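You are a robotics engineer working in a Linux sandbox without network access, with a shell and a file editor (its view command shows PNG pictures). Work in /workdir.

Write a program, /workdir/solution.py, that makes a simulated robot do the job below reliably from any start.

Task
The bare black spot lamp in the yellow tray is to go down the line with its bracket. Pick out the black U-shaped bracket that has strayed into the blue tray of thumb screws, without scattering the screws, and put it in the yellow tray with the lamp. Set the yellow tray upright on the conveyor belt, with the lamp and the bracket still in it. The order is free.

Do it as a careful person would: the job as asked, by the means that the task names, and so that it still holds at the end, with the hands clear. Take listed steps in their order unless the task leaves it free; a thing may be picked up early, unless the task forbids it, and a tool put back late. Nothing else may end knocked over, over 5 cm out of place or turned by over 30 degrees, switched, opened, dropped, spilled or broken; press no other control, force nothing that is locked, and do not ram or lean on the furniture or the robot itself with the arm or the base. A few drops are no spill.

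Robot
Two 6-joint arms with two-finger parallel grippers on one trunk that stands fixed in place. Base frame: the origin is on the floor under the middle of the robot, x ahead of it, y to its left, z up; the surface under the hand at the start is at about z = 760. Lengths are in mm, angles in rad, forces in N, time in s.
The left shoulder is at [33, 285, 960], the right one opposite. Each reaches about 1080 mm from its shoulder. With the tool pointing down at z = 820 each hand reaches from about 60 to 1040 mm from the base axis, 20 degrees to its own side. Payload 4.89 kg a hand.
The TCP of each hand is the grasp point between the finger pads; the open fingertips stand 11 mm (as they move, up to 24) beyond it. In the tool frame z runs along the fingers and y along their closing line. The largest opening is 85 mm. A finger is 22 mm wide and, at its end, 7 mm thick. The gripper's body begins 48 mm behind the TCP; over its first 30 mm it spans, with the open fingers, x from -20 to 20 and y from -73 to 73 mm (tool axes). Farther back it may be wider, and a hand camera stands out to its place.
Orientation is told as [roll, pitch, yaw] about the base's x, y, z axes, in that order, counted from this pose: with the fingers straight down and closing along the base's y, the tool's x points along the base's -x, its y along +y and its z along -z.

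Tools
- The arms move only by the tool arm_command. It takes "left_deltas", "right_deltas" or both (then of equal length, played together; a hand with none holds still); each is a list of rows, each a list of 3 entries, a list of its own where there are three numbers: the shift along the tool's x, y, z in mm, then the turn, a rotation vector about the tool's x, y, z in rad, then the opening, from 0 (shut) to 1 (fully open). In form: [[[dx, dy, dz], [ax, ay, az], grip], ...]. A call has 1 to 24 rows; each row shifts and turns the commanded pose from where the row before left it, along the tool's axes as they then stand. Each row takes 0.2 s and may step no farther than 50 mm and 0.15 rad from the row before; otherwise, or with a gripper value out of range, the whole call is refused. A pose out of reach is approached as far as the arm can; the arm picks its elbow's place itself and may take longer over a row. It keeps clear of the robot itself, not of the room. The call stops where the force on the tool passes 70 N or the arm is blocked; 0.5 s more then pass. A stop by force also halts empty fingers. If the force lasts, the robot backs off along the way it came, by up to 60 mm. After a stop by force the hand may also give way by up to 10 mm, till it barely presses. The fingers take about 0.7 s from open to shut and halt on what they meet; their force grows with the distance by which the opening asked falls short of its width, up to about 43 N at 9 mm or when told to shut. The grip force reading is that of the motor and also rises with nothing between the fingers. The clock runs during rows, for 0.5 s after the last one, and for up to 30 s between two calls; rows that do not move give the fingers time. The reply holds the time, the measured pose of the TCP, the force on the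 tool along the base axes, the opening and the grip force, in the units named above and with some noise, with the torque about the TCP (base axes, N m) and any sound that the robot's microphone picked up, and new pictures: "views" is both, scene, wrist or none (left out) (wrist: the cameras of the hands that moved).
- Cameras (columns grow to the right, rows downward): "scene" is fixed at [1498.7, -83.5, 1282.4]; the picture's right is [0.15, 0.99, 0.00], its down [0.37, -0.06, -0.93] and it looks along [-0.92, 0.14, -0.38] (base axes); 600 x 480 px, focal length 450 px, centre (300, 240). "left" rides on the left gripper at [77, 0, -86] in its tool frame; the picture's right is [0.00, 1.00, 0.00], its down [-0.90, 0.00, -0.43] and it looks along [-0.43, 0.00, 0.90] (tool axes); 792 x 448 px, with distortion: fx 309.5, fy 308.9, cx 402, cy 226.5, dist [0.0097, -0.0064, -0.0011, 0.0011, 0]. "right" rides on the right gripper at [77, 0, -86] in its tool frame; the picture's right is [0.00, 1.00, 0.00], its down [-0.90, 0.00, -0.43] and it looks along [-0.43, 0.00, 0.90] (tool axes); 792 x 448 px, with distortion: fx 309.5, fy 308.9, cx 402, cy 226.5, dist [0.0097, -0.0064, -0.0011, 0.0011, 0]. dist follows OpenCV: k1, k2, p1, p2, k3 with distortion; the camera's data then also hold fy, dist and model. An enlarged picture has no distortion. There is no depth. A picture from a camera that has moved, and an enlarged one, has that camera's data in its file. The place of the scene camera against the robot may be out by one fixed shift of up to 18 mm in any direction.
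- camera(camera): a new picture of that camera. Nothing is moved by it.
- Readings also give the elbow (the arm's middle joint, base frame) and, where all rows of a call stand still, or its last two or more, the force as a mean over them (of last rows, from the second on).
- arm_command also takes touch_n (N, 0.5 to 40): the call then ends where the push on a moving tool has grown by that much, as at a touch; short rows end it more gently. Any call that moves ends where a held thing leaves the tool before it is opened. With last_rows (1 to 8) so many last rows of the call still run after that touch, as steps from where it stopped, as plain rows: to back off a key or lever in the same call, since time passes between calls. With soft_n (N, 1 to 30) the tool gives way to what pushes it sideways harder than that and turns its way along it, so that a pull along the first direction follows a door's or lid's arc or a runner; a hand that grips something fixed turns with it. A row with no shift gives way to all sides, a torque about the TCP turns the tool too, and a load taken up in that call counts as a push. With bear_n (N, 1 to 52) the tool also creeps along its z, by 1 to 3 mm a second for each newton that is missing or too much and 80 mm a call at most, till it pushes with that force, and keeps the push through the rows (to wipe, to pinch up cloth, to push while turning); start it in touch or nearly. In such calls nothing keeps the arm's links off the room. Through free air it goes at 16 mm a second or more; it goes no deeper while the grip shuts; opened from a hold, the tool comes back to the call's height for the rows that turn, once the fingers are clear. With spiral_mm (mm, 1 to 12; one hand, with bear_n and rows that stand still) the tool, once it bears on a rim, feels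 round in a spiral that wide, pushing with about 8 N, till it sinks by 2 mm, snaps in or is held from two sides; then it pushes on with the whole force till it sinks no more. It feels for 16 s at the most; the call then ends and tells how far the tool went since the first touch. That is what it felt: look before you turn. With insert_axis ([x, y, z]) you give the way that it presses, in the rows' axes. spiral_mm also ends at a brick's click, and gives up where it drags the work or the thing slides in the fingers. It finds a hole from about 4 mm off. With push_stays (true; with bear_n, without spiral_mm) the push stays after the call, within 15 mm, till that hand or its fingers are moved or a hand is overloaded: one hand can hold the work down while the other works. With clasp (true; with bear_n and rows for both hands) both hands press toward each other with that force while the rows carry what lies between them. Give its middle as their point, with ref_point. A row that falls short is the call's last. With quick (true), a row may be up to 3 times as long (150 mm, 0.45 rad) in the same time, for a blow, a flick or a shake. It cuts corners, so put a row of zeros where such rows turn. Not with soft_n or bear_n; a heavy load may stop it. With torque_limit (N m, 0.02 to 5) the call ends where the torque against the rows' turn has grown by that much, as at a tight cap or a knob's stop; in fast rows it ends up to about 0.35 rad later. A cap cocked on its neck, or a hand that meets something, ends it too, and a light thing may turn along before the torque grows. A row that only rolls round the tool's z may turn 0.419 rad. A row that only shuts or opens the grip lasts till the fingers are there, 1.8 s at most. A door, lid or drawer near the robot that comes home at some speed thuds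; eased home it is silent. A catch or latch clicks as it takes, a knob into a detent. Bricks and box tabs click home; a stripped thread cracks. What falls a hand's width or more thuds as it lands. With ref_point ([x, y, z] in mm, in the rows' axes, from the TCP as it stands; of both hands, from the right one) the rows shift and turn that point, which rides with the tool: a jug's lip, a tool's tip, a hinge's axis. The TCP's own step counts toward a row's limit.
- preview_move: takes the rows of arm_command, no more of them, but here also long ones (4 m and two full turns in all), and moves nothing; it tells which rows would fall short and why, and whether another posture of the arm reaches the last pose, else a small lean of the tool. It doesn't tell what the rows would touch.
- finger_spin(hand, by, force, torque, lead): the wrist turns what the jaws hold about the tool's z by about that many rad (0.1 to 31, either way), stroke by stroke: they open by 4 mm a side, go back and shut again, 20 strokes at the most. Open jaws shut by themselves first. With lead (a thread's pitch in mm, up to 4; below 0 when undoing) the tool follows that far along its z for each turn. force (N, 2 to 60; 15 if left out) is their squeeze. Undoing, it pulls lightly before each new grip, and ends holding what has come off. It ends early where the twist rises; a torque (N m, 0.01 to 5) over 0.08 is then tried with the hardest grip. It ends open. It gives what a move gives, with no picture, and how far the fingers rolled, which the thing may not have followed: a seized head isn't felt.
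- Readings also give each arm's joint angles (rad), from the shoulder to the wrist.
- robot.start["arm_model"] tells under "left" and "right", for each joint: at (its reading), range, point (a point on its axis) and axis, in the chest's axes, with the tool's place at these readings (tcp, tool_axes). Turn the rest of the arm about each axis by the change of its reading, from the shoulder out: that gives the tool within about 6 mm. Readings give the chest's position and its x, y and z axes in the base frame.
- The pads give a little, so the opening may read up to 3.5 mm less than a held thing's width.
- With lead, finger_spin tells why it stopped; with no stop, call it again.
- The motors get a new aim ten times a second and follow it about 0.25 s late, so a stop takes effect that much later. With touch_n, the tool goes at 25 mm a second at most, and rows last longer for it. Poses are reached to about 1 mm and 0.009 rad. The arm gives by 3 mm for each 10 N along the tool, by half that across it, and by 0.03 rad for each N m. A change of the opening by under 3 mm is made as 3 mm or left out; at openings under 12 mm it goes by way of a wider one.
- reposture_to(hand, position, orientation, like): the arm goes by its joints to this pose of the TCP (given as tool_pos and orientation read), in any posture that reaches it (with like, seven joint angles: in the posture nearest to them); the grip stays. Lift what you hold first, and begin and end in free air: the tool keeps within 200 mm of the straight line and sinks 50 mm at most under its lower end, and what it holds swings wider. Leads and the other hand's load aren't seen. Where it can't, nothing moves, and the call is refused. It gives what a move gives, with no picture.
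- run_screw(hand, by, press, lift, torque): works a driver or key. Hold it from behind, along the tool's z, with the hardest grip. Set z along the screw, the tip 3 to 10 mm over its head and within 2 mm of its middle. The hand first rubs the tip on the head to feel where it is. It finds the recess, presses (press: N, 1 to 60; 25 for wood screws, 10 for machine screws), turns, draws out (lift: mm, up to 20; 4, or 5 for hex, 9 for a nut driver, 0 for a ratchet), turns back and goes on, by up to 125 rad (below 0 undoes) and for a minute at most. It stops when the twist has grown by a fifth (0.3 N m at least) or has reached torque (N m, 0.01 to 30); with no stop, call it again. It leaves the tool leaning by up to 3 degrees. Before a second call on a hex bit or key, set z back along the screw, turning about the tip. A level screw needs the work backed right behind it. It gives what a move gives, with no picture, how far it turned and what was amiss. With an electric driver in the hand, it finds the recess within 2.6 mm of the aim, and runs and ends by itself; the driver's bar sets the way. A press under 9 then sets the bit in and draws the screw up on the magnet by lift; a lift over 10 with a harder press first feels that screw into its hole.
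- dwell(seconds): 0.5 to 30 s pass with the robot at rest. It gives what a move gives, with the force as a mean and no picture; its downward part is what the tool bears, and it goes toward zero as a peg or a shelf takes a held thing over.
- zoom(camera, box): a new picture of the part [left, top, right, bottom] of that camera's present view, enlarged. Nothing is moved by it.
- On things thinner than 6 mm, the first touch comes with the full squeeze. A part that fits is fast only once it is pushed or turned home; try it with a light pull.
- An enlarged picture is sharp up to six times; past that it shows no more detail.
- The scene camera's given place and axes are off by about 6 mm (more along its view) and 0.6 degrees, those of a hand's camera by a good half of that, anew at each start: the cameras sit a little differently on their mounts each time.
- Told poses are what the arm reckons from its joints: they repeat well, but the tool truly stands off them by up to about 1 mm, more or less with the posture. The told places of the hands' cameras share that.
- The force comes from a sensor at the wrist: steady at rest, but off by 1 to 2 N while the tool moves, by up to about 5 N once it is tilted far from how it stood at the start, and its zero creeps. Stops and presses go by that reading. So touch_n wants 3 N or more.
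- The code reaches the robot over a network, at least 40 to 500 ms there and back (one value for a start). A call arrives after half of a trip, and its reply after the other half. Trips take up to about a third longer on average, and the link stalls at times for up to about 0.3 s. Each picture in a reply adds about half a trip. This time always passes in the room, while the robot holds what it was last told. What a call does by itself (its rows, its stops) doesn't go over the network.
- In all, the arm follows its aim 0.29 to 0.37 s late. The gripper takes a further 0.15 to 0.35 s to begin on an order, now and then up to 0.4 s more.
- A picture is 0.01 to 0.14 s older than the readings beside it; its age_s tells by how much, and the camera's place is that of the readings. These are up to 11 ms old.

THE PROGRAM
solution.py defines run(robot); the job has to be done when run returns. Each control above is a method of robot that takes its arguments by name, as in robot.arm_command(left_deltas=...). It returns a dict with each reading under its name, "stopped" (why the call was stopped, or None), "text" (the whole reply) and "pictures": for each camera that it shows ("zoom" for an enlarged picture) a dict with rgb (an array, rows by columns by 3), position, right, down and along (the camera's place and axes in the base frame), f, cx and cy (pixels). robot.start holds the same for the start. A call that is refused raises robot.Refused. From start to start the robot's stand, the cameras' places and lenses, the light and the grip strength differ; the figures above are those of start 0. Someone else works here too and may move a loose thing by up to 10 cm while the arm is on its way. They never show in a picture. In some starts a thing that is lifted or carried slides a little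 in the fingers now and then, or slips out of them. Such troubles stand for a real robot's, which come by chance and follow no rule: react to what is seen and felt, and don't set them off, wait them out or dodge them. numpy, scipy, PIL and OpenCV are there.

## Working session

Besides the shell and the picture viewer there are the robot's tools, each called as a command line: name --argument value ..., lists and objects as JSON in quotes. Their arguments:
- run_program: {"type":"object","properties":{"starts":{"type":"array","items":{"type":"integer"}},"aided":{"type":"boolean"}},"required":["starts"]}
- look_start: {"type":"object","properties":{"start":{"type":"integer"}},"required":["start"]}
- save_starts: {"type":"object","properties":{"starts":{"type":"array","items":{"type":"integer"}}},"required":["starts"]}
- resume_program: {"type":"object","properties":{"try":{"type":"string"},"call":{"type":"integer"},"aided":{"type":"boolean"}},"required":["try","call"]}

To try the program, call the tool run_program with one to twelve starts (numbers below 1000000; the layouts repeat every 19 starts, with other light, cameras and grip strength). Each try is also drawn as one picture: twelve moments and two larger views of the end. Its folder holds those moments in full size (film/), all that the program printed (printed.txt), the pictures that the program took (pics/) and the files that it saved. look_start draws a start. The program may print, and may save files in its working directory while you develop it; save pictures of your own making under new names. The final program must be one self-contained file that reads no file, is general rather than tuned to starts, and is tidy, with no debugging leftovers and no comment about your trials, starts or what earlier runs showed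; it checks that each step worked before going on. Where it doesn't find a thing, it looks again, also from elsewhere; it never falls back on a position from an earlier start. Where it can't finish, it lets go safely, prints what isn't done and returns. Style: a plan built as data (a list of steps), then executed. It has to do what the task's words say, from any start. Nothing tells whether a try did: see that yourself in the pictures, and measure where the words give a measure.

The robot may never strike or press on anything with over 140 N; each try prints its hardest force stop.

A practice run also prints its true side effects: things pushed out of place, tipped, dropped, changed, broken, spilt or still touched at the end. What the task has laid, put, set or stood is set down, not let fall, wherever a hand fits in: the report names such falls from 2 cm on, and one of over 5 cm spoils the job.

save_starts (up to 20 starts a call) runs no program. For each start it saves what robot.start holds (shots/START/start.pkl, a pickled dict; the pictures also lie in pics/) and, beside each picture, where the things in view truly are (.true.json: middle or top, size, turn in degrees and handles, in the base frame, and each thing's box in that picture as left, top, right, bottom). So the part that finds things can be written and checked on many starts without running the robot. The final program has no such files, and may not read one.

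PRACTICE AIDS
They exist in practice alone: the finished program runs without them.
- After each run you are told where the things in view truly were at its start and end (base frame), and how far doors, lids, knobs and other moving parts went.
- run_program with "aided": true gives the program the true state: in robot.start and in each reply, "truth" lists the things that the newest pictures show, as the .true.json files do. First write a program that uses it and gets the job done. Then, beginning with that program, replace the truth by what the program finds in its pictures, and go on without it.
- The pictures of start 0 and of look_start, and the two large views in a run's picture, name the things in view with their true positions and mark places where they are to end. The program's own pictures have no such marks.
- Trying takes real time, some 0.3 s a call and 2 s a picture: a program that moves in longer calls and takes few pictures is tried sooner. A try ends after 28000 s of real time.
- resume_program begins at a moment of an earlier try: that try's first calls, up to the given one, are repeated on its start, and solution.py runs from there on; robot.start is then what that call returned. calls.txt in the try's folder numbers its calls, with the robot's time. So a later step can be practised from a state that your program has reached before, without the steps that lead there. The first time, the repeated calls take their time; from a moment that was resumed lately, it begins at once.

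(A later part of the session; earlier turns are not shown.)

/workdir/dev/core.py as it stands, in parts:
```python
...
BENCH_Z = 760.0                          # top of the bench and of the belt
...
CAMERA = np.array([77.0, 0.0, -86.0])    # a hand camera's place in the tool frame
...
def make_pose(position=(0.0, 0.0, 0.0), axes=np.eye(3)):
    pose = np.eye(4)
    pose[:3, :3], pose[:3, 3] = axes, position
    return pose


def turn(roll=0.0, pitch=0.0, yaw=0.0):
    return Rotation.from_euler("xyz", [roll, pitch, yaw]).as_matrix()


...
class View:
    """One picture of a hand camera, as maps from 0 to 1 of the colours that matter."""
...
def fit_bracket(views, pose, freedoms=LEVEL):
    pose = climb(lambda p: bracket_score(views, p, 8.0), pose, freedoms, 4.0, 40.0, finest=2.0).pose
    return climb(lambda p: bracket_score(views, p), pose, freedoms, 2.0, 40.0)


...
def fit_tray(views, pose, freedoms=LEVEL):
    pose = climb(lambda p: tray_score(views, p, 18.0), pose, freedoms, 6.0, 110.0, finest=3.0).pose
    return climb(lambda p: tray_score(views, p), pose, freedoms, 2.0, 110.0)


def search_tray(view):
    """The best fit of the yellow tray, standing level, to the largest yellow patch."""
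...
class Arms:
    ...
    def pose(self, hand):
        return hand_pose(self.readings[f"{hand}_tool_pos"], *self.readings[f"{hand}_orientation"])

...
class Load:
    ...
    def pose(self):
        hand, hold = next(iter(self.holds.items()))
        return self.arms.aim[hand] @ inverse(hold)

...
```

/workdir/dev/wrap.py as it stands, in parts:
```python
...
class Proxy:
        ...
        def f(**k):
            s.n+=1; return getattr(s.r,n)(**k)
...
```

run_program --starts '[9,10,11,12,13,14]' --aided true

```text
start 9: the program ran to its end; ended at 121 s after 50 calls; force stops 0; side effects: none; picture: runs/008_start9/film.png
truly, at the start (base frame, mm): reserve lamp bracket middle [560.0, 230.0, 792.0], turned -90.0 degrees; pass tray middle [630.0, -318.0, 787.0], turned -90.0 degrees; conveyor belt middle [897.0, 400.0, 730.0], turned -90.0 degrees; lamp bracket middle [570.0, 443.0, 847.0], turned -40.0 degrees; white lamp wire middle [614.0, -298.0, 796.0]; black lamp wire middle [617.0, -296.0, 795.0]; lamp bracket middle [647.0, 474.0, 866.0], turned -32.0 degrees; lamp bracket middle [519.0, 420.0, 862.0], turned 140.0 degrees; lamp bracket middle [656.0, 471.0, 882.0], turned -136.0 degrees; lamp bracket middle [622.0, 478.0, 859.0], turned 117.0 degrees; spot lamp middle [600.0, -350.0, 788.0], turned -90.0 degrees; lamp bracket middle [653.0, 469.0, 854.0], turned 73.0 degrees; lamp bracket middle [561.0, 523.0, 899.0], turned -68.0 degrees; lamp bracket middle [524.0, 448.0, 855.0], turned -135.0 degrees; lamp bracket middle [653.0, 489.0, 865.0], turned -110.0 degrees; lamp bracket middle [557.0, 439.0, 810.0], turned 154.0 degrees
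truly, at the end (base frame, mm): reserve lamp bracket middle [938.0, 20.0, 792.0], turned -90.0 degrees; pass tray middle [898.0, -17.0, 787.0], turned -90.0 degrees; conveyor belt middle [897.0, 400.0, 730.0], turned -90.0 degrees; white lamp wire middle [881.0, 3.0, 796.0]; spot lamp middle [867.0, -49.0, 788.0], turned -90.0 degrees; black lamp wire middle [884.0, 6.0, 795.0]; lamp bracket middle [532.0, 669.0, 900.0], turned 85.0 degrees; lamp bracket middle [561.0, 523.0, 899.0], turned -68.0 degrees; lamp bracket middle [504.0, 651.0, 896.0], turned 83.0 degrees; L-103 lamp plug middle [836.0, 50.0, 768.0], turned 72.0 degrees; lamp bracket middle [531.0, 526.0, 893.0], turned -144.0 degrees; lamp bracket middle [504.0, 561.0, 865.0], turned 152.0 degrees; lamp bracket middle [500.0, 553.0, 837.0], turned -106.0 degrees; lamp bracket middle [613.0, 596.0, 876.0], turned -159.0 degrees; lamp bracket middle [546.0, 693.0, 874.0], turned -99.0 degrees; lamp bracket middle [554.0, 613.0, 845.0], turned 24.0 degrees
truly, parts that move: test button slides from 0 (shut) to 4 (open) mm: -0 at the start, -0 to -0 on the way, -0 at the end; tester power switch turns from 0 (shut) to 90 (open) degrees: 0 at the start, 0 to 0 on the way, 0 at the end
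Done: the yellow tray stands on the belt with the lamp and the bracket in it.

start 10: the program ran to its end; ended at 101 s after 50 calls; force stops 0; side effects: none; picture: runs/008_start10/film.png
truly, at the start (base frame, mm): reserve lamp bracket middle [510.0, 180.0, 792.0], turned -90.0 degrees; pass tray middle [580.0, -368.0, 787.0], turned -90.0 degrees; conveyor belt middle [847.0, 350.0, 730.0], turned -90.0 degrees; white lamp wire middle [564.0, -348.0, 796.0]; black lamp wire middle [567.0, -346.0, 795.0]; lamp bracket middle [520.0, 393.0, 847.0], turned -40.0 degrees; L-103 lamp plug middle [521.0, -300.0, 768.0], turned 70.0 degrees; spot lamp middle [550.0, -400.0, 788.0], turned -90.0 degrees; lamp bracket middle [469.0, 370.0, 862.0], turned 140.0 degrees; lamp bracket middle [597.0, 424.0, 866.0], turned -32.0 degrees; lamp bracket middle [606.0, 421.0, 882.0], turned -136.0 degrees; thumb screw middle [558.0, 152.0, 777.0], turned -24.0 degrees; lamp bracket middle [572.0, 428.0, 859.0], turned 117.0 degrees; thumb screw middle [579.0, 159.0, 771.0], turned 111.0 degrees; thumb screw middle [462.0, 119.0, 782.0], turned 152.0 degrees; lamp bracket middle [474.0, 398.0, 855.0], turned -135.0 degrees
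truly, at the end (base frame, mm): reserve lamp bracket middle [889.0, -10.0, 792.0], turned -90.0 degrees; pass tray middle [847.0, -17.0, 787.0], turned -90.0 degrees; conveyor belt middle [847.0, 350.0, 730.0], turned -90.0 degrees; white lamp wire middle [830.0, 1.0, 796.0]; black lamp wire middle [833.0, 4.0, 795.0]; spot lamp middle [816.0, -51.0, 788.0], turned -90.0 degrees; lamp bracket middle [482.0, 619.0, 900.0], turned 85.0 degrees; lamp bracket middle [454.0, 601.0, 896.0], turned 83.0 degrees; L-103 lamp plug middle [786.0, 47.0, 768.0], turned 73.0 degrees; lamp bracket middle [511.0, 473.0, 899.0], turned -68.0 degrees; lamp bracket middle [496.0, 643.0, 874.0], turned -99.0 degrees; lamp bracket middle [563.0, 546.0, 876.0], turned -159.0 degrees; lamp bracket middle [481.0, 476.0, 893.0], turned -144.0 degrees; lamp bracket middle [465.0, 566.0, 860.0], turned -24.0 degrees; lamp bracket middle [454.0, 511.0, 865.0], turned 152.0 degrees; lamp bracket middle [559.0, 520.0, 865.0], turned 101.0 degrees
truly, parts that move: test button slides from 0 (shut) to 4 (open) mm: -0 at the start, -0 to -0 on the way, -0 at the end; tester power switch turns from 0 (shut) to 90 (open) degrees: 0 at the start, 0 to 0 on the way, 0 at the end
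Done: the yellow tray stands on the belt with the lamp and the bracket in it.

start 11: the program ran to its end; ended at 170 s after 77 calls; force stops 0; side effects: none; picture: runs/008_start11/film.png
truly, at the start (base frame, mm): reserve lamp bracket middle [510.0, 230.0, 792.0], turned -90.0 degrees; pass tray middle [580.0, -318.0, 787.0], turned -90.0 degrees; conveyor belt middle [847.0, 400.0, 730.0], turned -90.0 degrees; lamp bracket middle [597.0, 474.0, 866.0], turned -32.0 degrees; lamp bracket middle [606.0, 471.0, 882.0], turned -136.0 degrees; thumb screw middle [648.0, 257.0, 774.0], turned 47.0 degrees; lamp bracket middle [520.0, 443.0, 847.0], turned -40.0 degrees; thumb screw middle [673.0, 275.0, 771.0], turned 91.0 degrees; thumb screw middle [650.0, 218.0, 775.0], turned 117.0 degrees; lamp bracket middle [603.0, 469.0, 854.0], turned 73.0 degrees; thumb screw middle [609.0, 212.0, 777.0], turned 105.0 degrees; lamp bracket middle [572.0, 478.0, 859.0], turned 117.0 degrees; thumb screw middle [641.0, 218.0, 774.0], turned 110.0 degrees; thumb screw middle [660.0, 246.0, 772.0], turned 150.0 degrees; white lamp wire middle [564.0, -298.0, 796.0]; thumb screw middle [643.0, 185.0, 774.0], turned -65.0 degrees
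truly, at the end (base frame, mm): reserve lamp bracket middle [893.0, -11.0, 792.0], turned -90.0 degrees; pass tray middle [844.0, -11.0, 787.0], turned -90.0 degrees; conveyor belt middle [847.0, 400.0, 730.0], turned -90.0 degrees; white lamp wire middle [828.0, 9.0, 796.0]; black lamp wire middle [831.0, 11.0, 795.0]; spot lamp middle [814.0, -44.0, 788.0], turned -90.0 degrees; L-103 lamp plug middle [786.0, 57.0, 768.0], turned 69.0 degrees; lamp bracket middle [606.0, 471.0, 882.0], turned -136.0 degrees; lamp bracket middle [474.0, 448.0, 855.0], turned -135.0 degrees; black lamp wire middle [854.0, -267.0, 791.0]; lamp bracket middle [572.0, 478.0, 859.0], turned 117.0 degrees; white lamp wire middle [852.0, -270.0, 792.0]; lamp bracket middle [520.0, 443.0, 847.0], turned -40.0 degrees; lamp bracket middle [431.0, 450.0, 839.0], turned -28.0 degrees; lamp bracket middle [469.0, 420.0, 862.0], turned 140.0 degrees; lamp bracket middle [597.0, 474.0, 866.0], turned -32.0 degrees
truly, parts that move: test button slides from 0 (shut) to 4 (open) mm: -0 at the start, -0 to -0 on the way, -0 at the end; tester power switch turns from 0 (shut) to 90 (open) degrees: 0 at the start, 0 to 0 on the way, 0 at the end
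Setback at 'put the bracket in the yellow tray': the yellow tray is no longer where it was seen.
Done: the yellow tray stands on the belt with the lamp and the bracket in it.

start 12: the program ran to its end; ended at 101 s after 50 calls; force stops 0; side effects: none; picture: runs/008_start12/film.png
truly, at the start (base frame, mm): reserve lamp bracket middle [510.0, 180.0, 792.0], turned -90.0 degrees; pass tray middle [580.0, -368.0, 787.0], turned -90.0 degrees; conveyor belt middle [847.0, 350.0, 730.0], turned -90.0 degrees; white lamp wire middle [564.0, -348.0, 796.0]; black lamp wire middle [567.0, -346.0, 795.0]; L-103 lamp plug middle [521.0, -300.0, 768.0], turned 70.0 degrees; thumb screw middle [609.0, 162.0, 777.0], turned 105.0 degrees; thumb screw middle [650.0, 168.0, 775.0], turned 117.0 degrees; thumb screw middle [643.0, 135.0, 774.0], turned -65.0 degrees; thumb screw middle [626.0, 135.0, 771.0], turned -100.0 degrees; thumb screw middle [579.0, 159.0, 771.0], turned 111.0 degrees; thumb screw middle [597.0, 126.0, 774.0], turned 37.0 degrees; thumb screw middle [628.0, 96.0, 775.0], turned -131.0 degrees; thumb screw middle [648.0, 207.0, 774.0], turned 47.0 degrees; thumb screw middle [641.0, 115.0, 775.0], turned -50.0 degrees; thumb screw middle [625.0, 152.0, 774.0], turned 133.0 degrees
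truly, at the end (base frame, mm): reserve lamp bracket middle [887.0, 21.0, 792.0], turned -88.0 degrees; pass tray middle [849.0, -16.0, 787.0], turned -89.0 degrees; conveyor belt middle [847.0, 350.0, 730.0], turned -90.0 degrees; white lamp wire middle [832.0, 4.0, 796.0]; black lamp wire middle [835.0, 6.0, 795.0]; spot lamp middle [820.0, -48.0, 788.0], turned -89.0 degrees; lamp bracket middle [482.0, 619.0, 900.0], turned 85.0 degrees; lamp bracket middle [454.0, 601.0, 896.0], turned 83.0 degrees; L-103 lamp plug middle [786.0, 49.0, 768.0], turned 73.0 degrees; lamp bracket middle [511.0, 473.0, 899.0], turned -68.0 degrees; lamp bracket middle [563.0, 546.0, 876.0], turned -159.0 degrees; lamp bracket middle [481.0, 476.0, 893.0], turned -144.0 degrees; lamp bracket middle [454.0, 511.0, 865.0], turned 152.0 degrees; lamp bracket middle [559.0, 520.0, 865.0], turned 101.0 degrees; lamp bracket middle [456.0, 611.0, 841.0], turned -45.0 degrees; lamp bracket middle [588.0, 604.0, 865.0], turned -162.0 degrees
truly, parts that move: test button slides from 0 (shut) to 4 (open) mm: -0 at the start, -0 to -0 on the way, -0 at the end; tester power switch turns from 0 (shut) to 90 (open) degrees: 0 at the start, 0 to 0 on the way, 0 at the end
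Done: the yellow tray stands on the belt with the lamp and the bracket in it.

start 13: the program ran to its end; ended at 97 s after 49 calls; force stops 0; side effects: none; picture: runs/008_start13/film.png
truly, at the start (base frame, mm): reserve lamp bracket middle [510.0, 230.0, 792.0], turned -90.0 degrees; pass tray middle [580.0, -317.0, 787.0], turned -90.0 degrees; conveyor belt middle [847.0, 400.0, 730.0], turned -90.0 degrees; white lamp wire middle [564.0, -298.0, 796.0]; black lamp wire middle [567.0, -295.0, 795.0]; spot lamp middle [550.0, -350.0, 788.0], turned -90.0 degrees; thumb screw middle [650.0, 218.0, 775.0], turned 117.0 degrees; L-103 lamp plug middle [521.0, -250.0, 768.0], turned 70.0 degrees; thumb screw middle [676.0, 188.0, 777.0], turned 127.0 degrees; thumb screw middle [643.0, 186.0, 774.0], turned -65.0 degrees; thumb screw middle [648.0, 257.0, 774.0], turned 47.0 degrees; thumb screw middle [641.0, 218.0, 774.0], turned 110.0 degrees; thumb screw middle [668.0, 204.0, 774.0], turned -5.0 degrees; thumb screw middle [609.0, 212.0, 777.0], turned 105.0 degrees; thumb screw middle [665.0, 172.0, 777.0], turned -152.0 degrees; thumb screw middle [626.0, 185.0, 771.0], turned -100.0 degrees
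truly, at the end (base frame, mm): reserve lamp bracket middle [894.0, -9.0, 792.0], turned -90.0 degrees; pass tray middle [850.0, -12.0, 787.0], turned -90.0 degrees; conveyor belt middle [847.0, 400.0, 730.0], turned -90.0 degrees; white lamp wire middle [835.0, 8.0, 796.0]; black lamp wire middle [838.0, 10.0, 795.0]; spot lamp middle [820.0, -44.0, 788.0], turned -90.0 degrees; lamp bracket middle [482.0, 669.0, 900.0], turned 85.0 degrees; lamp bracket middle [511.0, 523.0, 899.0], turned -68.0 degrees; L-103 lamp plug middle [792.0, 56.0, 768.0], turned 70.0 degrees; lamp bracket middle [481.0, 526.0, 893.0], turned -144.0 degrees; lamp bracket middle [454.0, 651.0, 896.0], turned 83.0 degrees; lamp bracket middle [563.0, 597.0, 876.0], turned -159.0 degrees; lamp bracket middle [454.0, 561.0, 865.0], turned 152.0 degrees; lamp bracket middle [559.0, 570.0, 865.0], turned 101.0 degrees; lamp bracket middle [465.0, 617.0, 860.0], turned -24.0 degrees; lamp bracket middle [496.0, 693.0, 874.0], turned -99.0 degrees
truly, parts that move: test button slides from 0 (shut) to 4 (open) mm: -0 at the start, -0 to -0 on the way, -0 at the end; tester power switch turns from 0 (shut) to 90 (open) degrees: 0 at the start, 0 to 0 on the way, 0 at the end
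Done: the yellow tray stands on the belt with the lamp and the bracket in it.

start 14: the program ran to its end; ended at 101 s after 54 calls; force stops 0; side effects: none; picture: runs/008_start14/film.png
truly, at the start (base frame, mm): reserve lamp bracket middle [510.0, 230.0, 792.0], turned -90.0 degrees; pass tray middle [580.0, -318.0, 787.0], turned -90.0 degrees; conveyor belt middle [847.0, 400.0, 730.0], turned -90.0 degrees; lamp bracket middle [597.0, 474.0, 866.0], turned -32.0 degrees; lamp bracket middle [606.0, 471.0, 882.0], turned -136.0 degrees; lamp bracket middle [520.0, 443.0, 847.0], turned -40.0 degrees; lamp bracket middle [572.0, 478.0, 859.0], turned 117.0 degrees; lamp bracket middle [603.0, 469.0, 854.0], turned 73.0 degrees; black lamp wire middle [567.0, -296.0, 795.0]; white lamp wire middle [564.0, -298.0, 796.0]; lamp bracket middle [603.0, 489.0, 865.0], turned -110.0 degrees; lamp bracket middle [469.0, 420.0, 862.0], turned 140.0 degrees; spot lamp middle [550.0, -350.0, 788.0], turned -90.0 degrees; lamp bracket middle [511.0, 523.0, 899.0], turned -68.0 degrees; lamp bracket middle [523.0, 476.0, 851.0], turned 173.0 degrees; lamp bracket middle [608.0, 545.0, 880.0], turned 24.0 degrees
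truly, at the end (base frame, mm): reserve lamp bracket middle [890.0, 21.0, 792.0], turned -91.0 degrees; pass tray middle [851.0, -14.0, 787.0], turned -91.0 degrees; conveyor belt middle [847.0, 400.0, 730.0], turned -90.0 degrees; white lamp wire middle [835.0, 5.0, 796.0]; black lamp wire middle [839.0, 7.0, 795.0]; spot lamp middle [821.0, -47.0, 788.0], turned -92.0 degrees; lamp bracket middle [511.0, 523.0, 899.0], turned -68.0 degrees; L-103 lamp plug middle [793.0, 55.0, 768.0], turned 68.0 degrees; lamp bracket middle [481.0, 526.0, 893.0], turned -144.0 degrees; lamp bracket middle [563.0, 596.0, 876.0], turned -159.0 degrees; lamp bracket middle [454.0, 561.0, 865.0], turned 152.0 degrees; lamp bracket middle [559.0, 570.0, 865.0], turned 101.0 degrees; lamp bracket middle [557.0, 602.0, 866.0], turned 24.0 degrees; lamp bracket middle [608.0, 545.0, 880.0], turned 24.0 degrees; lamp bracket middle [579.0, 554.0, 878.0], turned -171.0 degrees; lamp bracket middle [525.0, 506.0, 842.0], turned 86.0 degrees
truly, parts that move: test button slides from 0 (shut) to 4 (open) mm: -0 at the start, -0 to -0 on the way, -0 at the end; tester power switch turns from 0 (shut) to 90 (open) degrees: 0 at the start, 0 to 0 on the way, 0 at the end
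Done: the yellow tray stands on the belt with the lamp and the bracket in it.
```

```bash
cd /workdir && for s in 9 10 11 12 13 14; do echo == $s; grep -E "FIT|SETBACK|stopped" runs/008_start$s/log.txt | cut -c1-170; done
```

```text
== 9
   FIT search_tray 0.91 [630.7, -310.1, 760.0] [0.0, 0.0, 0.0]
   FIT search_tray 0.93 [630.9, -314.3, 760.0] [0.0, 0.0, 0.0]
   FIT search_bracket 0.76 [560.0, 234.0, 764.0] [0.0, 0.0, 1.57]
   FIT search_bracket 0.72 [560.0, 232.5, 764.0] [0.0, 0.0, 1.57]
   FIT fit_bracket 0.81 [560.0, 232.5, 764.0] [0.0, 0.0, 1.57]
   FIT fit_bracket 0.82 [558.5, 232.0, 764.0] [0.0, 0.0, 1.57]
   FIT fit_tray 0.74 [628.9, -314.8, 760.0] [0.0, 0.0, 0.02]
 #23 r 12 T t 55.4 [670.9, -318.5, 816.3] [-0.002, 0.0, 0.0] F [0.4, 0.0, 1.6] gap 1.4 18.4 stopped in row 7 (right hand): the force on the tool changed by as muc
   FIT search_belt 0.93 [898.0, 7.8, 760.0] [0.0, 0.0, 0.01]
   FIT search_tray 0.92 [630.8, -314.3, 760.0] [0.0, 0.0, 0.0]
   FIT search_bracket 0.67 [670.8, -278.3, 764.0] [0.0, 0.0, 1.57]
   FIT fit_tray 0.62 [629.8, -315.8, 760.0] [0.0, 0.0, 0.0]
   FIT fit_tray 0.54 [630.3, -315.8, 760.0] [0.0, 0.0, 0.0]
 #45 l 12 T t 109.5 [887.1, 88.6, 805.8] [-0.148, -0.147, 0.026] F [-0.1, 0.0, 1.1] gap 8.5 24.4 stopped in row 8 (right hand): the force on the tool changed by as muc
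 #45 r 12 T t 109.5 [899.1, -121.7, 807.3] [0.145, -0.148, -0.017] F [1.5, 0.5, 0.0] gap 8.5 24.9 stopped in row 8 (right hand): the force on the tool changed by as muc
   FIT search_tray 0.92 [897.6, -13.7, 760.0] [0.0, 0.0, -3.13]
   FIT search_bracket 0.60 [938.0, 21.7, 764.0] [0.0, 0.0, 1.62]
== 10
   FIT search_tray 0.79 [578.8, -361.0, 760.0] [0.0, 0.0, 0.01]
   FIT search_tray 0.71 [578.7, -360.7, 760.0] [0.0, 0.0, -0.0]
   FIT search_bracket 0.82 [509.0, 188.5, 764.0] [0.0, 0.0, 1.57]
   FIT search_bracket 0.77 [508.0, 186.0, 764.0] [0.0, 0.0, 1.57]
   FIT fit_bracket 0.84 [509.0, 186.0, 764.0] [0.0, 0.0, 1.58]
   FIT fit_bracket 0.75 [509.0, 185.5, 764.0] [0.0, 0.0, 1.58]
   FIT fit_tray 0.64 [580.7, -360.7, 760.0] [0.0, 0.0, -0.0]
 #23 r 12 T t 43.1 [622.8, -396.2, 812.6] [-0.002, 0.0, 0.0] F [0.6, -0.6, 0.8] gap 1.2 33.7 stopped in row 8 (right hand): the force on the tool changed by as muc
   FIT search_belt 0.93 [846.0, 0.0, 760.0] [0.0, 0.0, 0.0]
   FIT search_tray 0.72 [578.6, -360.7, 760.0] [0.0, 0.0, -0.0]
   FIT search_bracket 0.78 [623.1, -353.9, 764.0] [0.0, 0.0, 1.56]
   FIT fit_tray 0.60 [578.6, -368.2, 760.0] [0.0, 0.0, -0.0]
   FIT fit_tray 0.57 [579.1, -363.2, 760.0] [0.0, 0.0, -0.0]
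 #45 l 12 T t 91.6 [837.0, 87.5, 807.8] [-0.152, -0.141, 0.022] F [0.1, -0.3, -1.4] gap 8.5 40.0 stopped in row 9 (left hand): the force on the tool changed by as much
 #45 r 12 T t 91.6 [845.0, -122.2, 807.6] [0.148, -0.152, -0.023] F [0.7, -0.1, 0.4] gap 8.5 39.6 stopped in row 9 (left hand): the force on the tool changed by as much
   FIT search_tray 0.88 [844.3, -11.1, 760.0] [0.0, 0.0, 0.0]
   FIT search_bracket 0.70 [888.8, -3.6, 764.0] [0.0, 0.0, 1.56]
== 11
   FIT search_tray 0.72 [578.4, -310.4, 760.0] [0.0, 0.0, 0.0]
   FIT search_tray 0.55 [579.7, -319.1, 760.0] [0.0, 0.0, -3.14]
   FIT search_bracket 0.71 [506.0, 223.5, 764.0] [0.0, 0.0, 1.56]
   FIT search_bracket 0.63 [509.0, 229.0, 764.0] [0.0, 0.0, 1.58]
   FIT fit_bracket 0.67 [507.5, 227.5, 764.0] [0.0, 0.0, 1.58]
   FIT fit_bracket 0.67 [505.0, 225.0, 764.0] [0.0, 0.0, 1.58]
   FIT fit_tray 0.49 [573.7, -323.6, 760.0] [0.0, 0.0, -3.14]
   FIT search_tray 0.55 [558.7, -329.9, 760.0] [0.0, 0.0, 1.58]
   FIT fit_tray 0.50 [559.2, -330.9, 760.0] [0.0, 0.0, 1.58]
   FIT search_tray 0.52 [581.4, -316.0, 760.0] [0.0, 0.0, -0.0]
SETBACK the yellow tray is no longer where it was seen
 #27 r 12 T t 62.8 [508.2, 190.6, 818.2] [0.003, -0.002, 0.018] F [-0.5, 1.1, 1.0] gap 1.0 38.1 stopped in row 6 (right hand): the force on the tool changed by as muc
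   FIT search_tray 0.53 [579.6, -315.4, 760.0] [0.0, 0.0, -0.0]
   FIT fit_tray 0.91 [579.6, -317.4, 752.4] [-0.01, -0.0, 0.0]
   FIT search_bracket 0.63 [508.0, 227.0, 764.0] [0.0, 0.0, 1.6]
   FIT fit_bracket 0.64 [505.0, 224.0, 764.0] [0.0, 0.0, 1.57]
   FIT fit_bracket 0.68 [504.5, 223.0, 764.0] [0.0, 0.0, 1.6]
   FIT fit_tray 0.95 [579.1, -317.9, 752.4] [-0.01, -0.0, 0.0]
 #50 r 12 T t 111.6 [625.1, -353.5, 822.8] [-0.002, -0.003, -0.004] F [-0.3, 0.2, 0.5] gap 1.0 37.9 stopped in row 4 (right hand): the force on the tool changed by as muc
   FIT search_belt 0.87 [846.0, 0.0, 760.0] [0.0, 0.0, 0.0]
   FIT search_tray 0.56 [579.7, -319.7, 760.0] [0.0, 0.0, 3.14]
   FIT search_bracket 0.66 [627.1, -315.3, 764.0] [0.0, 0.0, 1.57]
   FIT fit_tray 0.61 [580.7, -317.2, 760.0] [0.0, 0.0, 3.14]
   FIT fit_tray 0.66 [581.7, -317.7, 760.0] [0.0, 0.0, 3.14]
 #72 l 12 T t 160.3 [835.2, 93.3, 804.9] [-0.152, -0.148, 0.017] F [-1.1, -0.3, -2.0] gap 8.4 44.4 stopped in row 9 (right hand): the force on the tool changed by as muc
 #72 r 12 T t 160.3 [845.6, -116.5, 806.4] [0.156, -0.15, -0.023] F [1.1, 1.2, 0.7] gap 8.4 44.7 stopped in row 9 (right hand): the force on the tool changed by as muc
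   FIT search_tray 0.56 [843.5, -9.1, 760.0] [0.0, 0.0, -0.0]
   FIT search_bracket 0.57 [891.5, -11.8, 764.0] [0.0, 0.0, 1.57]
== 12
   FIT search_tray 0.84 [584.4, -362.5, 760.0] [0.0, 0.0, 0.01]
   FIT search_tray 0.82 [583.0, -364.4, 760.0] [0.0, 0.0, 0.0]
   FIT search_bracket 0.75 [511.0, 184.0, 764.0] [0.0, 0.0, 1.56]
   FIT search_bracket 0.76 [512.5, 183.0, 764.0] [0.0, 0.0, 1.58]
   FIT fit_bracket 0.83 [512.5, 183.0, 764.0] [0.0, 0.0, 1.6]
   FIT fit_bracket 0.84 [512.5, 182.5, 764.0] [0.0, 0.0, 1.58]
   FIT fit_tray 0.88 [583.5, -365.9, 760.0] [0.0, 0.0, 0.0]
 #23 r 12 T t 46.5 [622.7, -368.6, 812.0] [-0.002, -0.003, 0.009] F [0.4, 0.2, 0.6] gap 1.3 23.1 stopped in row 9 (right hand): the force on the tool changed by as muc
   FIT search_belt 0.94 [850.0, 7.4, 760.0] [0.0, 0.0, 0.01]
   FIT search_tray 0.80 [582.6, -364.5, 760.0] [0.0, 0.0, -3.14]
   FIT search_bracket 0.72 [621.5, -327.8, 764.0] [0.0, 0.0, 1.57]
   FIT fit_tray 0.84 [581.1, -366.0, 760.0] [0.0, 0.0, -3.14]
   FIT fit_tray 0.83 [580.6, -366.5, 760.0] [0.0, 0.0, -3.14]
 #45 l 12 T t 91.5 [839.2, 89.3, 808.3] [-0.149, -0.15, 0.035] F [1.7, 2.4, -0.4] gap 8.4 29.6 stopped in row 8 (left hand): the force on the tool changed by as much
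 #45 r 12 T t 91.5 [852.5, -121.0, 808.1] [0.145, -0.145, -0.009] F [-0.8, -3.1, 0.1] gap 8.4 29.7 stopped in row 8 (left hand): the force on the tool changed by as much
   FIT search_tray 0.90 [851.8, -13.1, 760.0] [0.0, 0.0, 0.02]
   FIT search_bracket 0.65 [891.5, 23.8, 764.0] [0.0, 0.0, 1.62]
== 13
   FIT search_tray 0.77 [585.6, -318.7, 760.0] [0.0, 0.0, 0.01]
   FIT search_tray 0.68 [584.1, -315.8, 760.0] [0.0, 0.0, 0.0]
   FIT search_bracket 0.82 [513.5, 233.0, 764.0] [0.0, 0.0, 1.56]
   FIT search_bracket 0.75 [514.0, 231.0, 764.0] [0.0, 0.0, 1.56]
   FIT fit_bracket 0.82 [514.5, 230.5, 764.0] [0.0, 0.0, 1.58]
   FIT fit_bracket 0.73 [514.5, 231.5, 764.0] [0.0, 0.0, 1.57]
   FIT fit_tray 0.55 [587.1, -315.8, 760.0] [0.0, 0.0, -0.01]
 #22 r 13 T t 43.4 [628.2, -351.4, 826.1] [0.0, 0.0, -0.003] F [-0.5, -0.3, 0.7] gap 1.2 27.5 stopped in row 13 (right hand): the force on the tool changed by as mu
   FIT search_belt 0.92 [852.0, 0.0, 760.0] [0.0, 0.0, 0.0]
   FIT search_tray 0.67 [584.3, -316.0, 760.0] [0.0, 0.0, 0.0]
   FIT search_bracket 0.77 [629.3, -314.4, 764.0] [0.0, 0.0, 1.56]
   FIT fit_tray 0.55 [581.3, -317.0, 760.0] [0.0, 0.0, 0.02]
   FIT fit_tray 0.72 [580.3, -317.5, 760.0] [0.0, 0.0, 0.01]
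 #44 l 12 T t 88.0 [842.3, 93.7, 806.1] [-0.145, -0.145, 0.024] F [-0.6, 0.8, 1.4] gap 8.6 33.9 stopped in row 8 (right hand): the force on the tool changed by as muc
 #44 r 12 T t 88.0 [854.3, -117.6, 807.9] [0.145, -0.147, -0.017] F [-0.2, -0.3, 0.4] gap 8.6 33.6 stopped in row 8 (right hand): the force on the tool changed by as muc
   FIT search_tray 0.79 [854.1, -12.7, 760.0] [0.0, 0.0, -0.0]
   FIT search_bracket 0.70 [900.1, -8.7, 764.0] [0.0, 0.0, 1.56]
== 14
   FIT search_tray 0.52 [578.2, -315.3, 760.0] [0.0, 0.0, 0.01]
   FIT search_tray 0.53 [575.7, -312.6, 760.0] [0.0, 0.0, 0.0]
   FIT fit_tray 0.93 [576.4, -316.1, 768.5] [-0.01, -0.0, -0.0]
   FIT search_bracket 0.84 [508.0, 237.5, 764.0] [0.0, 0.0, 1.57]
   FIT search_bracket 0.75 [508.0, 235.5, 764.0] [0.0, 0.0, 1.57]
   FIT fit_bracket 0.77 [508.5, 234.5, 764.0] [0.0, 0.0, 1.57]
   FIT fit_bracket 0.62 [508.5, 236.0, 764.0] [0.0, 0.0, 1.53]
   FIT fit_tray 0.89 [574.4, -315.6, 768.5] [-0.01, -0.0, 0.0]
 #25 r 13 T t 46.5 [616.7, -319.5, 812.7] [-0.004, -0.004, 0.002] F [-0.3, -0.3, 0.9] gap 1.2 25.2 stopped in row 10 (right hand): the force on the tool changed by as mu
   FIT search_belt 0.88 [844.0, 0.0, 760.0] [0.0, 0.0, 0.0]
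   FIT search_tray 0.52 [575.9, -312.0, 760.0] [0.0, 0.0, -3.14]
   FIT fit_tray 0.91 [575.9, -315.9, 768.4] [0.01, -0.0, 3.14]
   FIT search_bracket 0.75 [613.6, -280.0, 772.1] [0.0, 0.0, 1.57]
   FIT fit_tray 0.47 [572.9, -317.4, 768.4] [0.01, -0.0, 3.12]
   FIT fit_tray 0.55 [571.9, -316.4, 768.4] [0.01, -0.0, -3.13]
 #49 l 12 T t 92.8 [839.3, 93.2, 816.3] [-0.148, -0.155, -0.004] F [1.0, 2.4, 1.4] gap 8.4 32.0 stopped in row 4 (right hand): the force on the tool changed by as muc
 #49 r 12 T t 92.8 [841.8, -120.6, 815.7] [0.145, -0.145, -0.049] F [0.6, -3.0, 0.7] gap 8.4 31.7 stopped in row 4 (right hand): the force on the tool changed by as muc
   FIT search_tray 0.63 [847.2, -14.0, 760.0] [0.0, 0.0, 3.11]
   FIT search_bracket 0.75 [889.4, 24.7, 764.0] [0.0, 0.0, 1.56]
```

View /workdir/runs/008_start11/film.png

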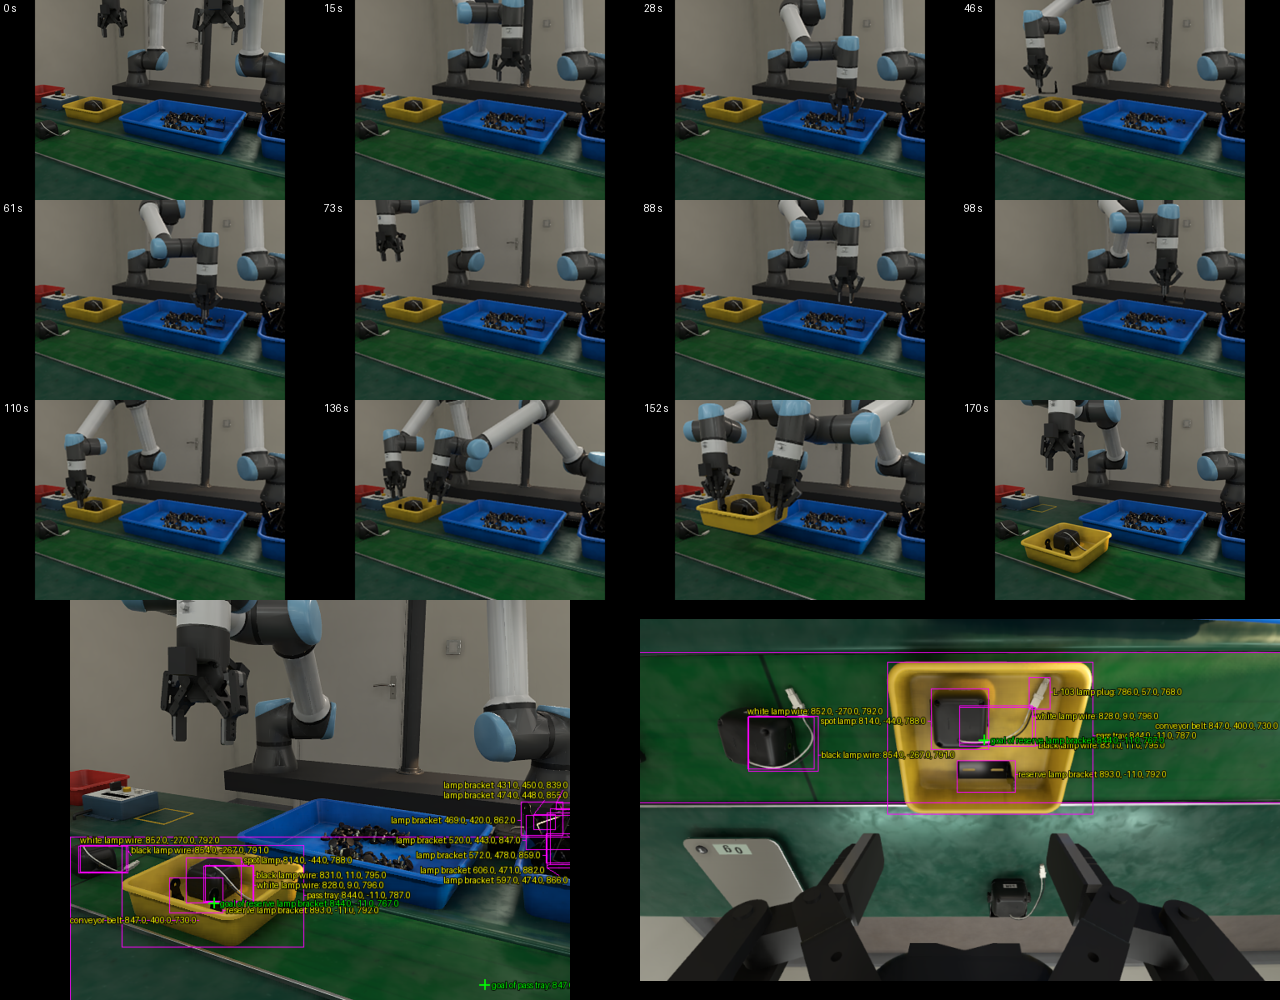

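```bash
cd /workdir && cat dev/t1.py | head -60; cat > dev/t2.py <<'EOF'
import sys, pickle, glob, re, numpy as np
sys.path.insert(0,'dev')
from core import *
def load(f, depth=0.0):
    d=pickle.load(open(f,'rb')); h='left' if 'left' in f.split('/')[-1] else 'right'
    p=dict(d['pictures'][h])
    ax=np.array([p['right'],p['down'],p['along']],float)
    tc=np.array([[0,1,0],[-0.9,0,-0.43],[-0.43,0,0.9]]); tc=tc/np.linalg.norm(tc,axis=1)[:,None]
    R=ax.T@tc; tool=make_pose(np.array(p['position'])-R@CAMERA,R)
    p['position']=np.array(p['position'])+depth*ax[2]
    T={y['name']:y for y in d['truth']}
    return View(p,tool,d['gap'] or 85.0),T
if __name__=='__main__':
  for run in sorted(glob.glob('runs/00[78]_start*')):
    v,T=load(run+'/c005_right.pkl')
    tr=np.array(T['pass tray']['centre'])
    f0=search_tray(v); f=fit_tray([v],f0.pose,(0,1,2,5))
    depth=(BENCH_Z-f.pose[2,3])/v.axes[2][2]
    v2,_=load(run+'/c005_right.pkl',depth); f2=search_tray(v2)
    print(run,'%.2f %.2f %.2f'%(f0.score,f.score,f2.score),'depth %.1f'%depth,np.round(f0.pose[:2,3]-tr[:2],1),np.round(f2.pose[:2,3]-tr[:2],1))
    for fn in sorted(glob.glob(run+'/c0*_right.pkl'))[2:9]:
        out=[]
        for dd in (0,depth):
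            v,T=load(fn,dd)
            if 'reserve lamp bracket' not in T: break
            b=np.array(T['reserve lamp bracket']['centre'])
            if abs(b[2]-792)>1 or v.position[2]>1100: break
            fb=fit_bracket([v],make_pose([b[0],b[1],764],turn(yaw=np.pi/2)))
            out.append('%.2f %s'%(fb.score,np.round(fb.pose[:2,3]-b[:2],1)))
        if out: print('    ',fn[-14:],out)
EOF
python3 dev/t2.py
```

```text
import sys,glob,json,time,pickle; sys.path.insert(0,'dev')
from part1 import *
np.set_printoptions(precision=1,suppress=True,linewidth=200)
def mk(p):
    ax=np.array([p['right'],p['down'],p['along']]).T
    tc=np.array([[0,1,0],[-.902,0,-.431],[-.431,0,.902]]).T
    R=ax@tc.T
    return make_pose(p['position']-R@CAMERA,R)
def view(f,gap=85):
    r=pickle.load(open(f,'rb')); p=list(r['pictures'].values())[0]
    t=r.get('truth'); t=t['things'] if isinstance(t,dict) else t
    return View(p,mk(p),gap),{x['name']:x for x in (t or [])}
def maps(v):
    a=np.dstack([v.blue,v.black,v.yellow])*255*(0.4+0.6*v.clear[...,None])
    return np.hstack([(v.camera['rgb'][:,:,::-1]*(0.5+0.5*v.clear[...,None])+60*(1-v.clear[...,None])).clip(0,255),a]).astype(np.uint8)
if __name__=='__main__':
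    for s in range(1,9):
        d=f'runs/006_start{s}/'
        t0=time.time(); v,T=view(d+'p01_right.pkl'); B=np.array(T['reserve lamp bracket']['centre'])-[0,0,28]; Y=np.array(T['pass tray']['centre'])-[0,0,27]
        f=search_tray(v); t1=time.time()
        b=search_bracket([v],screw_tray_area(v)); t2=time.time()
        v2,_=view(d+'p02_right.pkl'); e=search_belt(v2); e1=search_belt(v); t3=time.time()
        v3,_=view(d+'p03_right.pkl'); b3=search_bracket([v3],area_around(B,130))
        b4=fit_bracket([view(d+'p04_right.pkl',38)[0]],b3.pose); b5=fit_bracket([view(d+'p05_right.pkl',38)[0]],b3.pose)
        print(s,'tray %.2f'%f.score,f.pose[:2,3]-Y[:2],'%.3f'%heading(f.pose),'belt %.2f %.2f'%(e.score,e1.score),e.pose[0,3]-T['conveyor belt']['centre'][0],e1.pose[0,3]-T['conveyor belt']['centre'][0],'%.3f'%heading(e.pose),*['| %.2f %s %.2f'%(x.score,(x.pose[:3,3]-B)[:2],heading(x.pose)) for x in (b,b3,b4,b5)],'t %.1f %.1f %.1f'%(t1-t0,t2-t1,t3-t2))
    cv2.imwrite('pics/a.jpg',np.vstack([maps(view('runs/006_start4/p01_right.pkl')[0]),maps(view('runs/006_start6/p05_right.pkl',38)[0]),maps(view('runs/006_start2/p07_right.pkl',1)[0])]))
runs/007_start1 0.88 0.91 0.91 depth 1.1 [ 0.9 -2. ] [ 1.2 -2.3]
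     c009_right.pkl ['0.67 [ 2. -3.]', '0.67 [ 2. -4.]']
     c011_right.pkl ['0.77 [ 1. -2.]', '0.75 [ 2. -2.]']
     c013_right.pkl ['0.79 [ 1.  -2.5]', '0.78 [ 1.  -2.5]']
     c016_right.pkl ['0.84 [ 0. -2.]', '0.80 [ 0.5 -2.5]']
runs/007_start6 0.68 0.91 0.90 depth 4.4 [-2.1  2.8] [0.4 2.1]
     c009_right.pkl ['0.72 [-2.  2.]', '0.69 [-0.5  0.5]']
     c011_right.pkl ['0.77 [-2.  1.]', '0.75 [0.  1.5]']
     c013_right.pkl ['0.80 [-1.5  1. ]', '0.78 [-0.5  0. ]']
     c016_right.pkl ['0.82 [-1.5  1. ]', '0.79 [-1.  -0.5]']
runs/008_start10 0.71 0.93 0.93 depth 4.4 [-1.3  7.3] [0.7 6.5]
     c009_right.pkl ['0.77 [-1.5  6.5]', '0.72 [-1.   4.5]']
     c011_right.pkl ['0.83 [-2.   5.5]', '0.79 [-1.   5.5]']
     c013_right.pkl ['0.84 [-1.  6.]', '0.83 [-1.  5.]']
     c016_right.pkl ['0.79 [-1.5  5.5]', '0.83 [-1.5  4. ]']
runs/008_start11 0.55 0.93 0.93 depth -7.7 [-0.3 -1.1] [-4.1  0.9]
     c009_right.pkl ['0.62 [-2. -5.]', '0.66 [-3.5 -1. ]']
     c011_right.pkl ['0.66 [-1.  2.]', '0.72 [-4.   0.5]']
     c013_right.pkl ['0.66 [-4.  -3.5]', '0.74 [-4.  0.]']
     c016_right.pkl ['0.66 [-6.  -5.5]', '0.79 [-5.  -1.5]']
runs/008_start12 0.82 0.92 0.92 depth 2.2 [3.  3.6] [3.9 3.1]
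     c009_right.pkl ['0.72 [3. 4.]', '0.71 [4.  2.5]']
     c011_right.pkl ['0.79 [2.5 2.5]', '0.78 [3.5 3. ]']
     c013_right.pkl ['0.82 [2. 3.]', '0.79 [2.  2.5]']
     c016_right.pkl ['0.85 [2.5 3. ]', '0.85 [2.5 2. ]']
runs/008_start13 0.68 0.91 0.91 depth 5.0 [4.1 1.2] [ 6.  -0.6]
     c009_right.pkl ['0.77 [4.5 2. ]', '0.73 [ 6.5 -0.5]']
     c011_right.pkl ['0.79 [4.5 0. ]', '0.78 [6.  0.5]']
     c013_right.pkl ['0.82 [4.5 1. ]', '0.83 [ 5.  -0.5]']
     c016_right.pkl ['0.73 [4.5 1.5]', '0.86 [ 4.5 -0.5]']
runs/008_start14 0.53 0.91 0.93 depth 9.4 [-4.3  5.4] [0.4 2. ]
     c007_right.pkl ['0.00 [0. 0.]', '0.00 [0. 0.]']
     c011_right.pkl ['0.81 [-2.   5.5]', '0.75 [0. 1.]']
     c013_right.pkl ['0.76 [-2.5  1.5]', '0.80 [-0.5  2. ]']
     c015_right.pkl ['0.76 [-1.   4.5]', '0.81 [-1.  1.]']
     c018_right.pkl ['0.64 [-1.   6.5]', '0.84 [-1.5  1. ]']
runs/008_start9 0.93 0.93 0.93 depth -0.6 [0.9 3.7] [0.8 3.7]
     c009_right.pkl ['0.69 [-0.5  1.5]', '0.70 [0.  1.5]']
     c011_right.pkl ['0.77 [0. 3.]', '0.78 [0. 3.]']
     c013_right.pkl ['0.81 [0.  2.5]', '0.82 [0. 3.]']
     c016_right.pkl ['0.82 [-1.5  2. ]', '0.84 [-1.5  2. ]']
```

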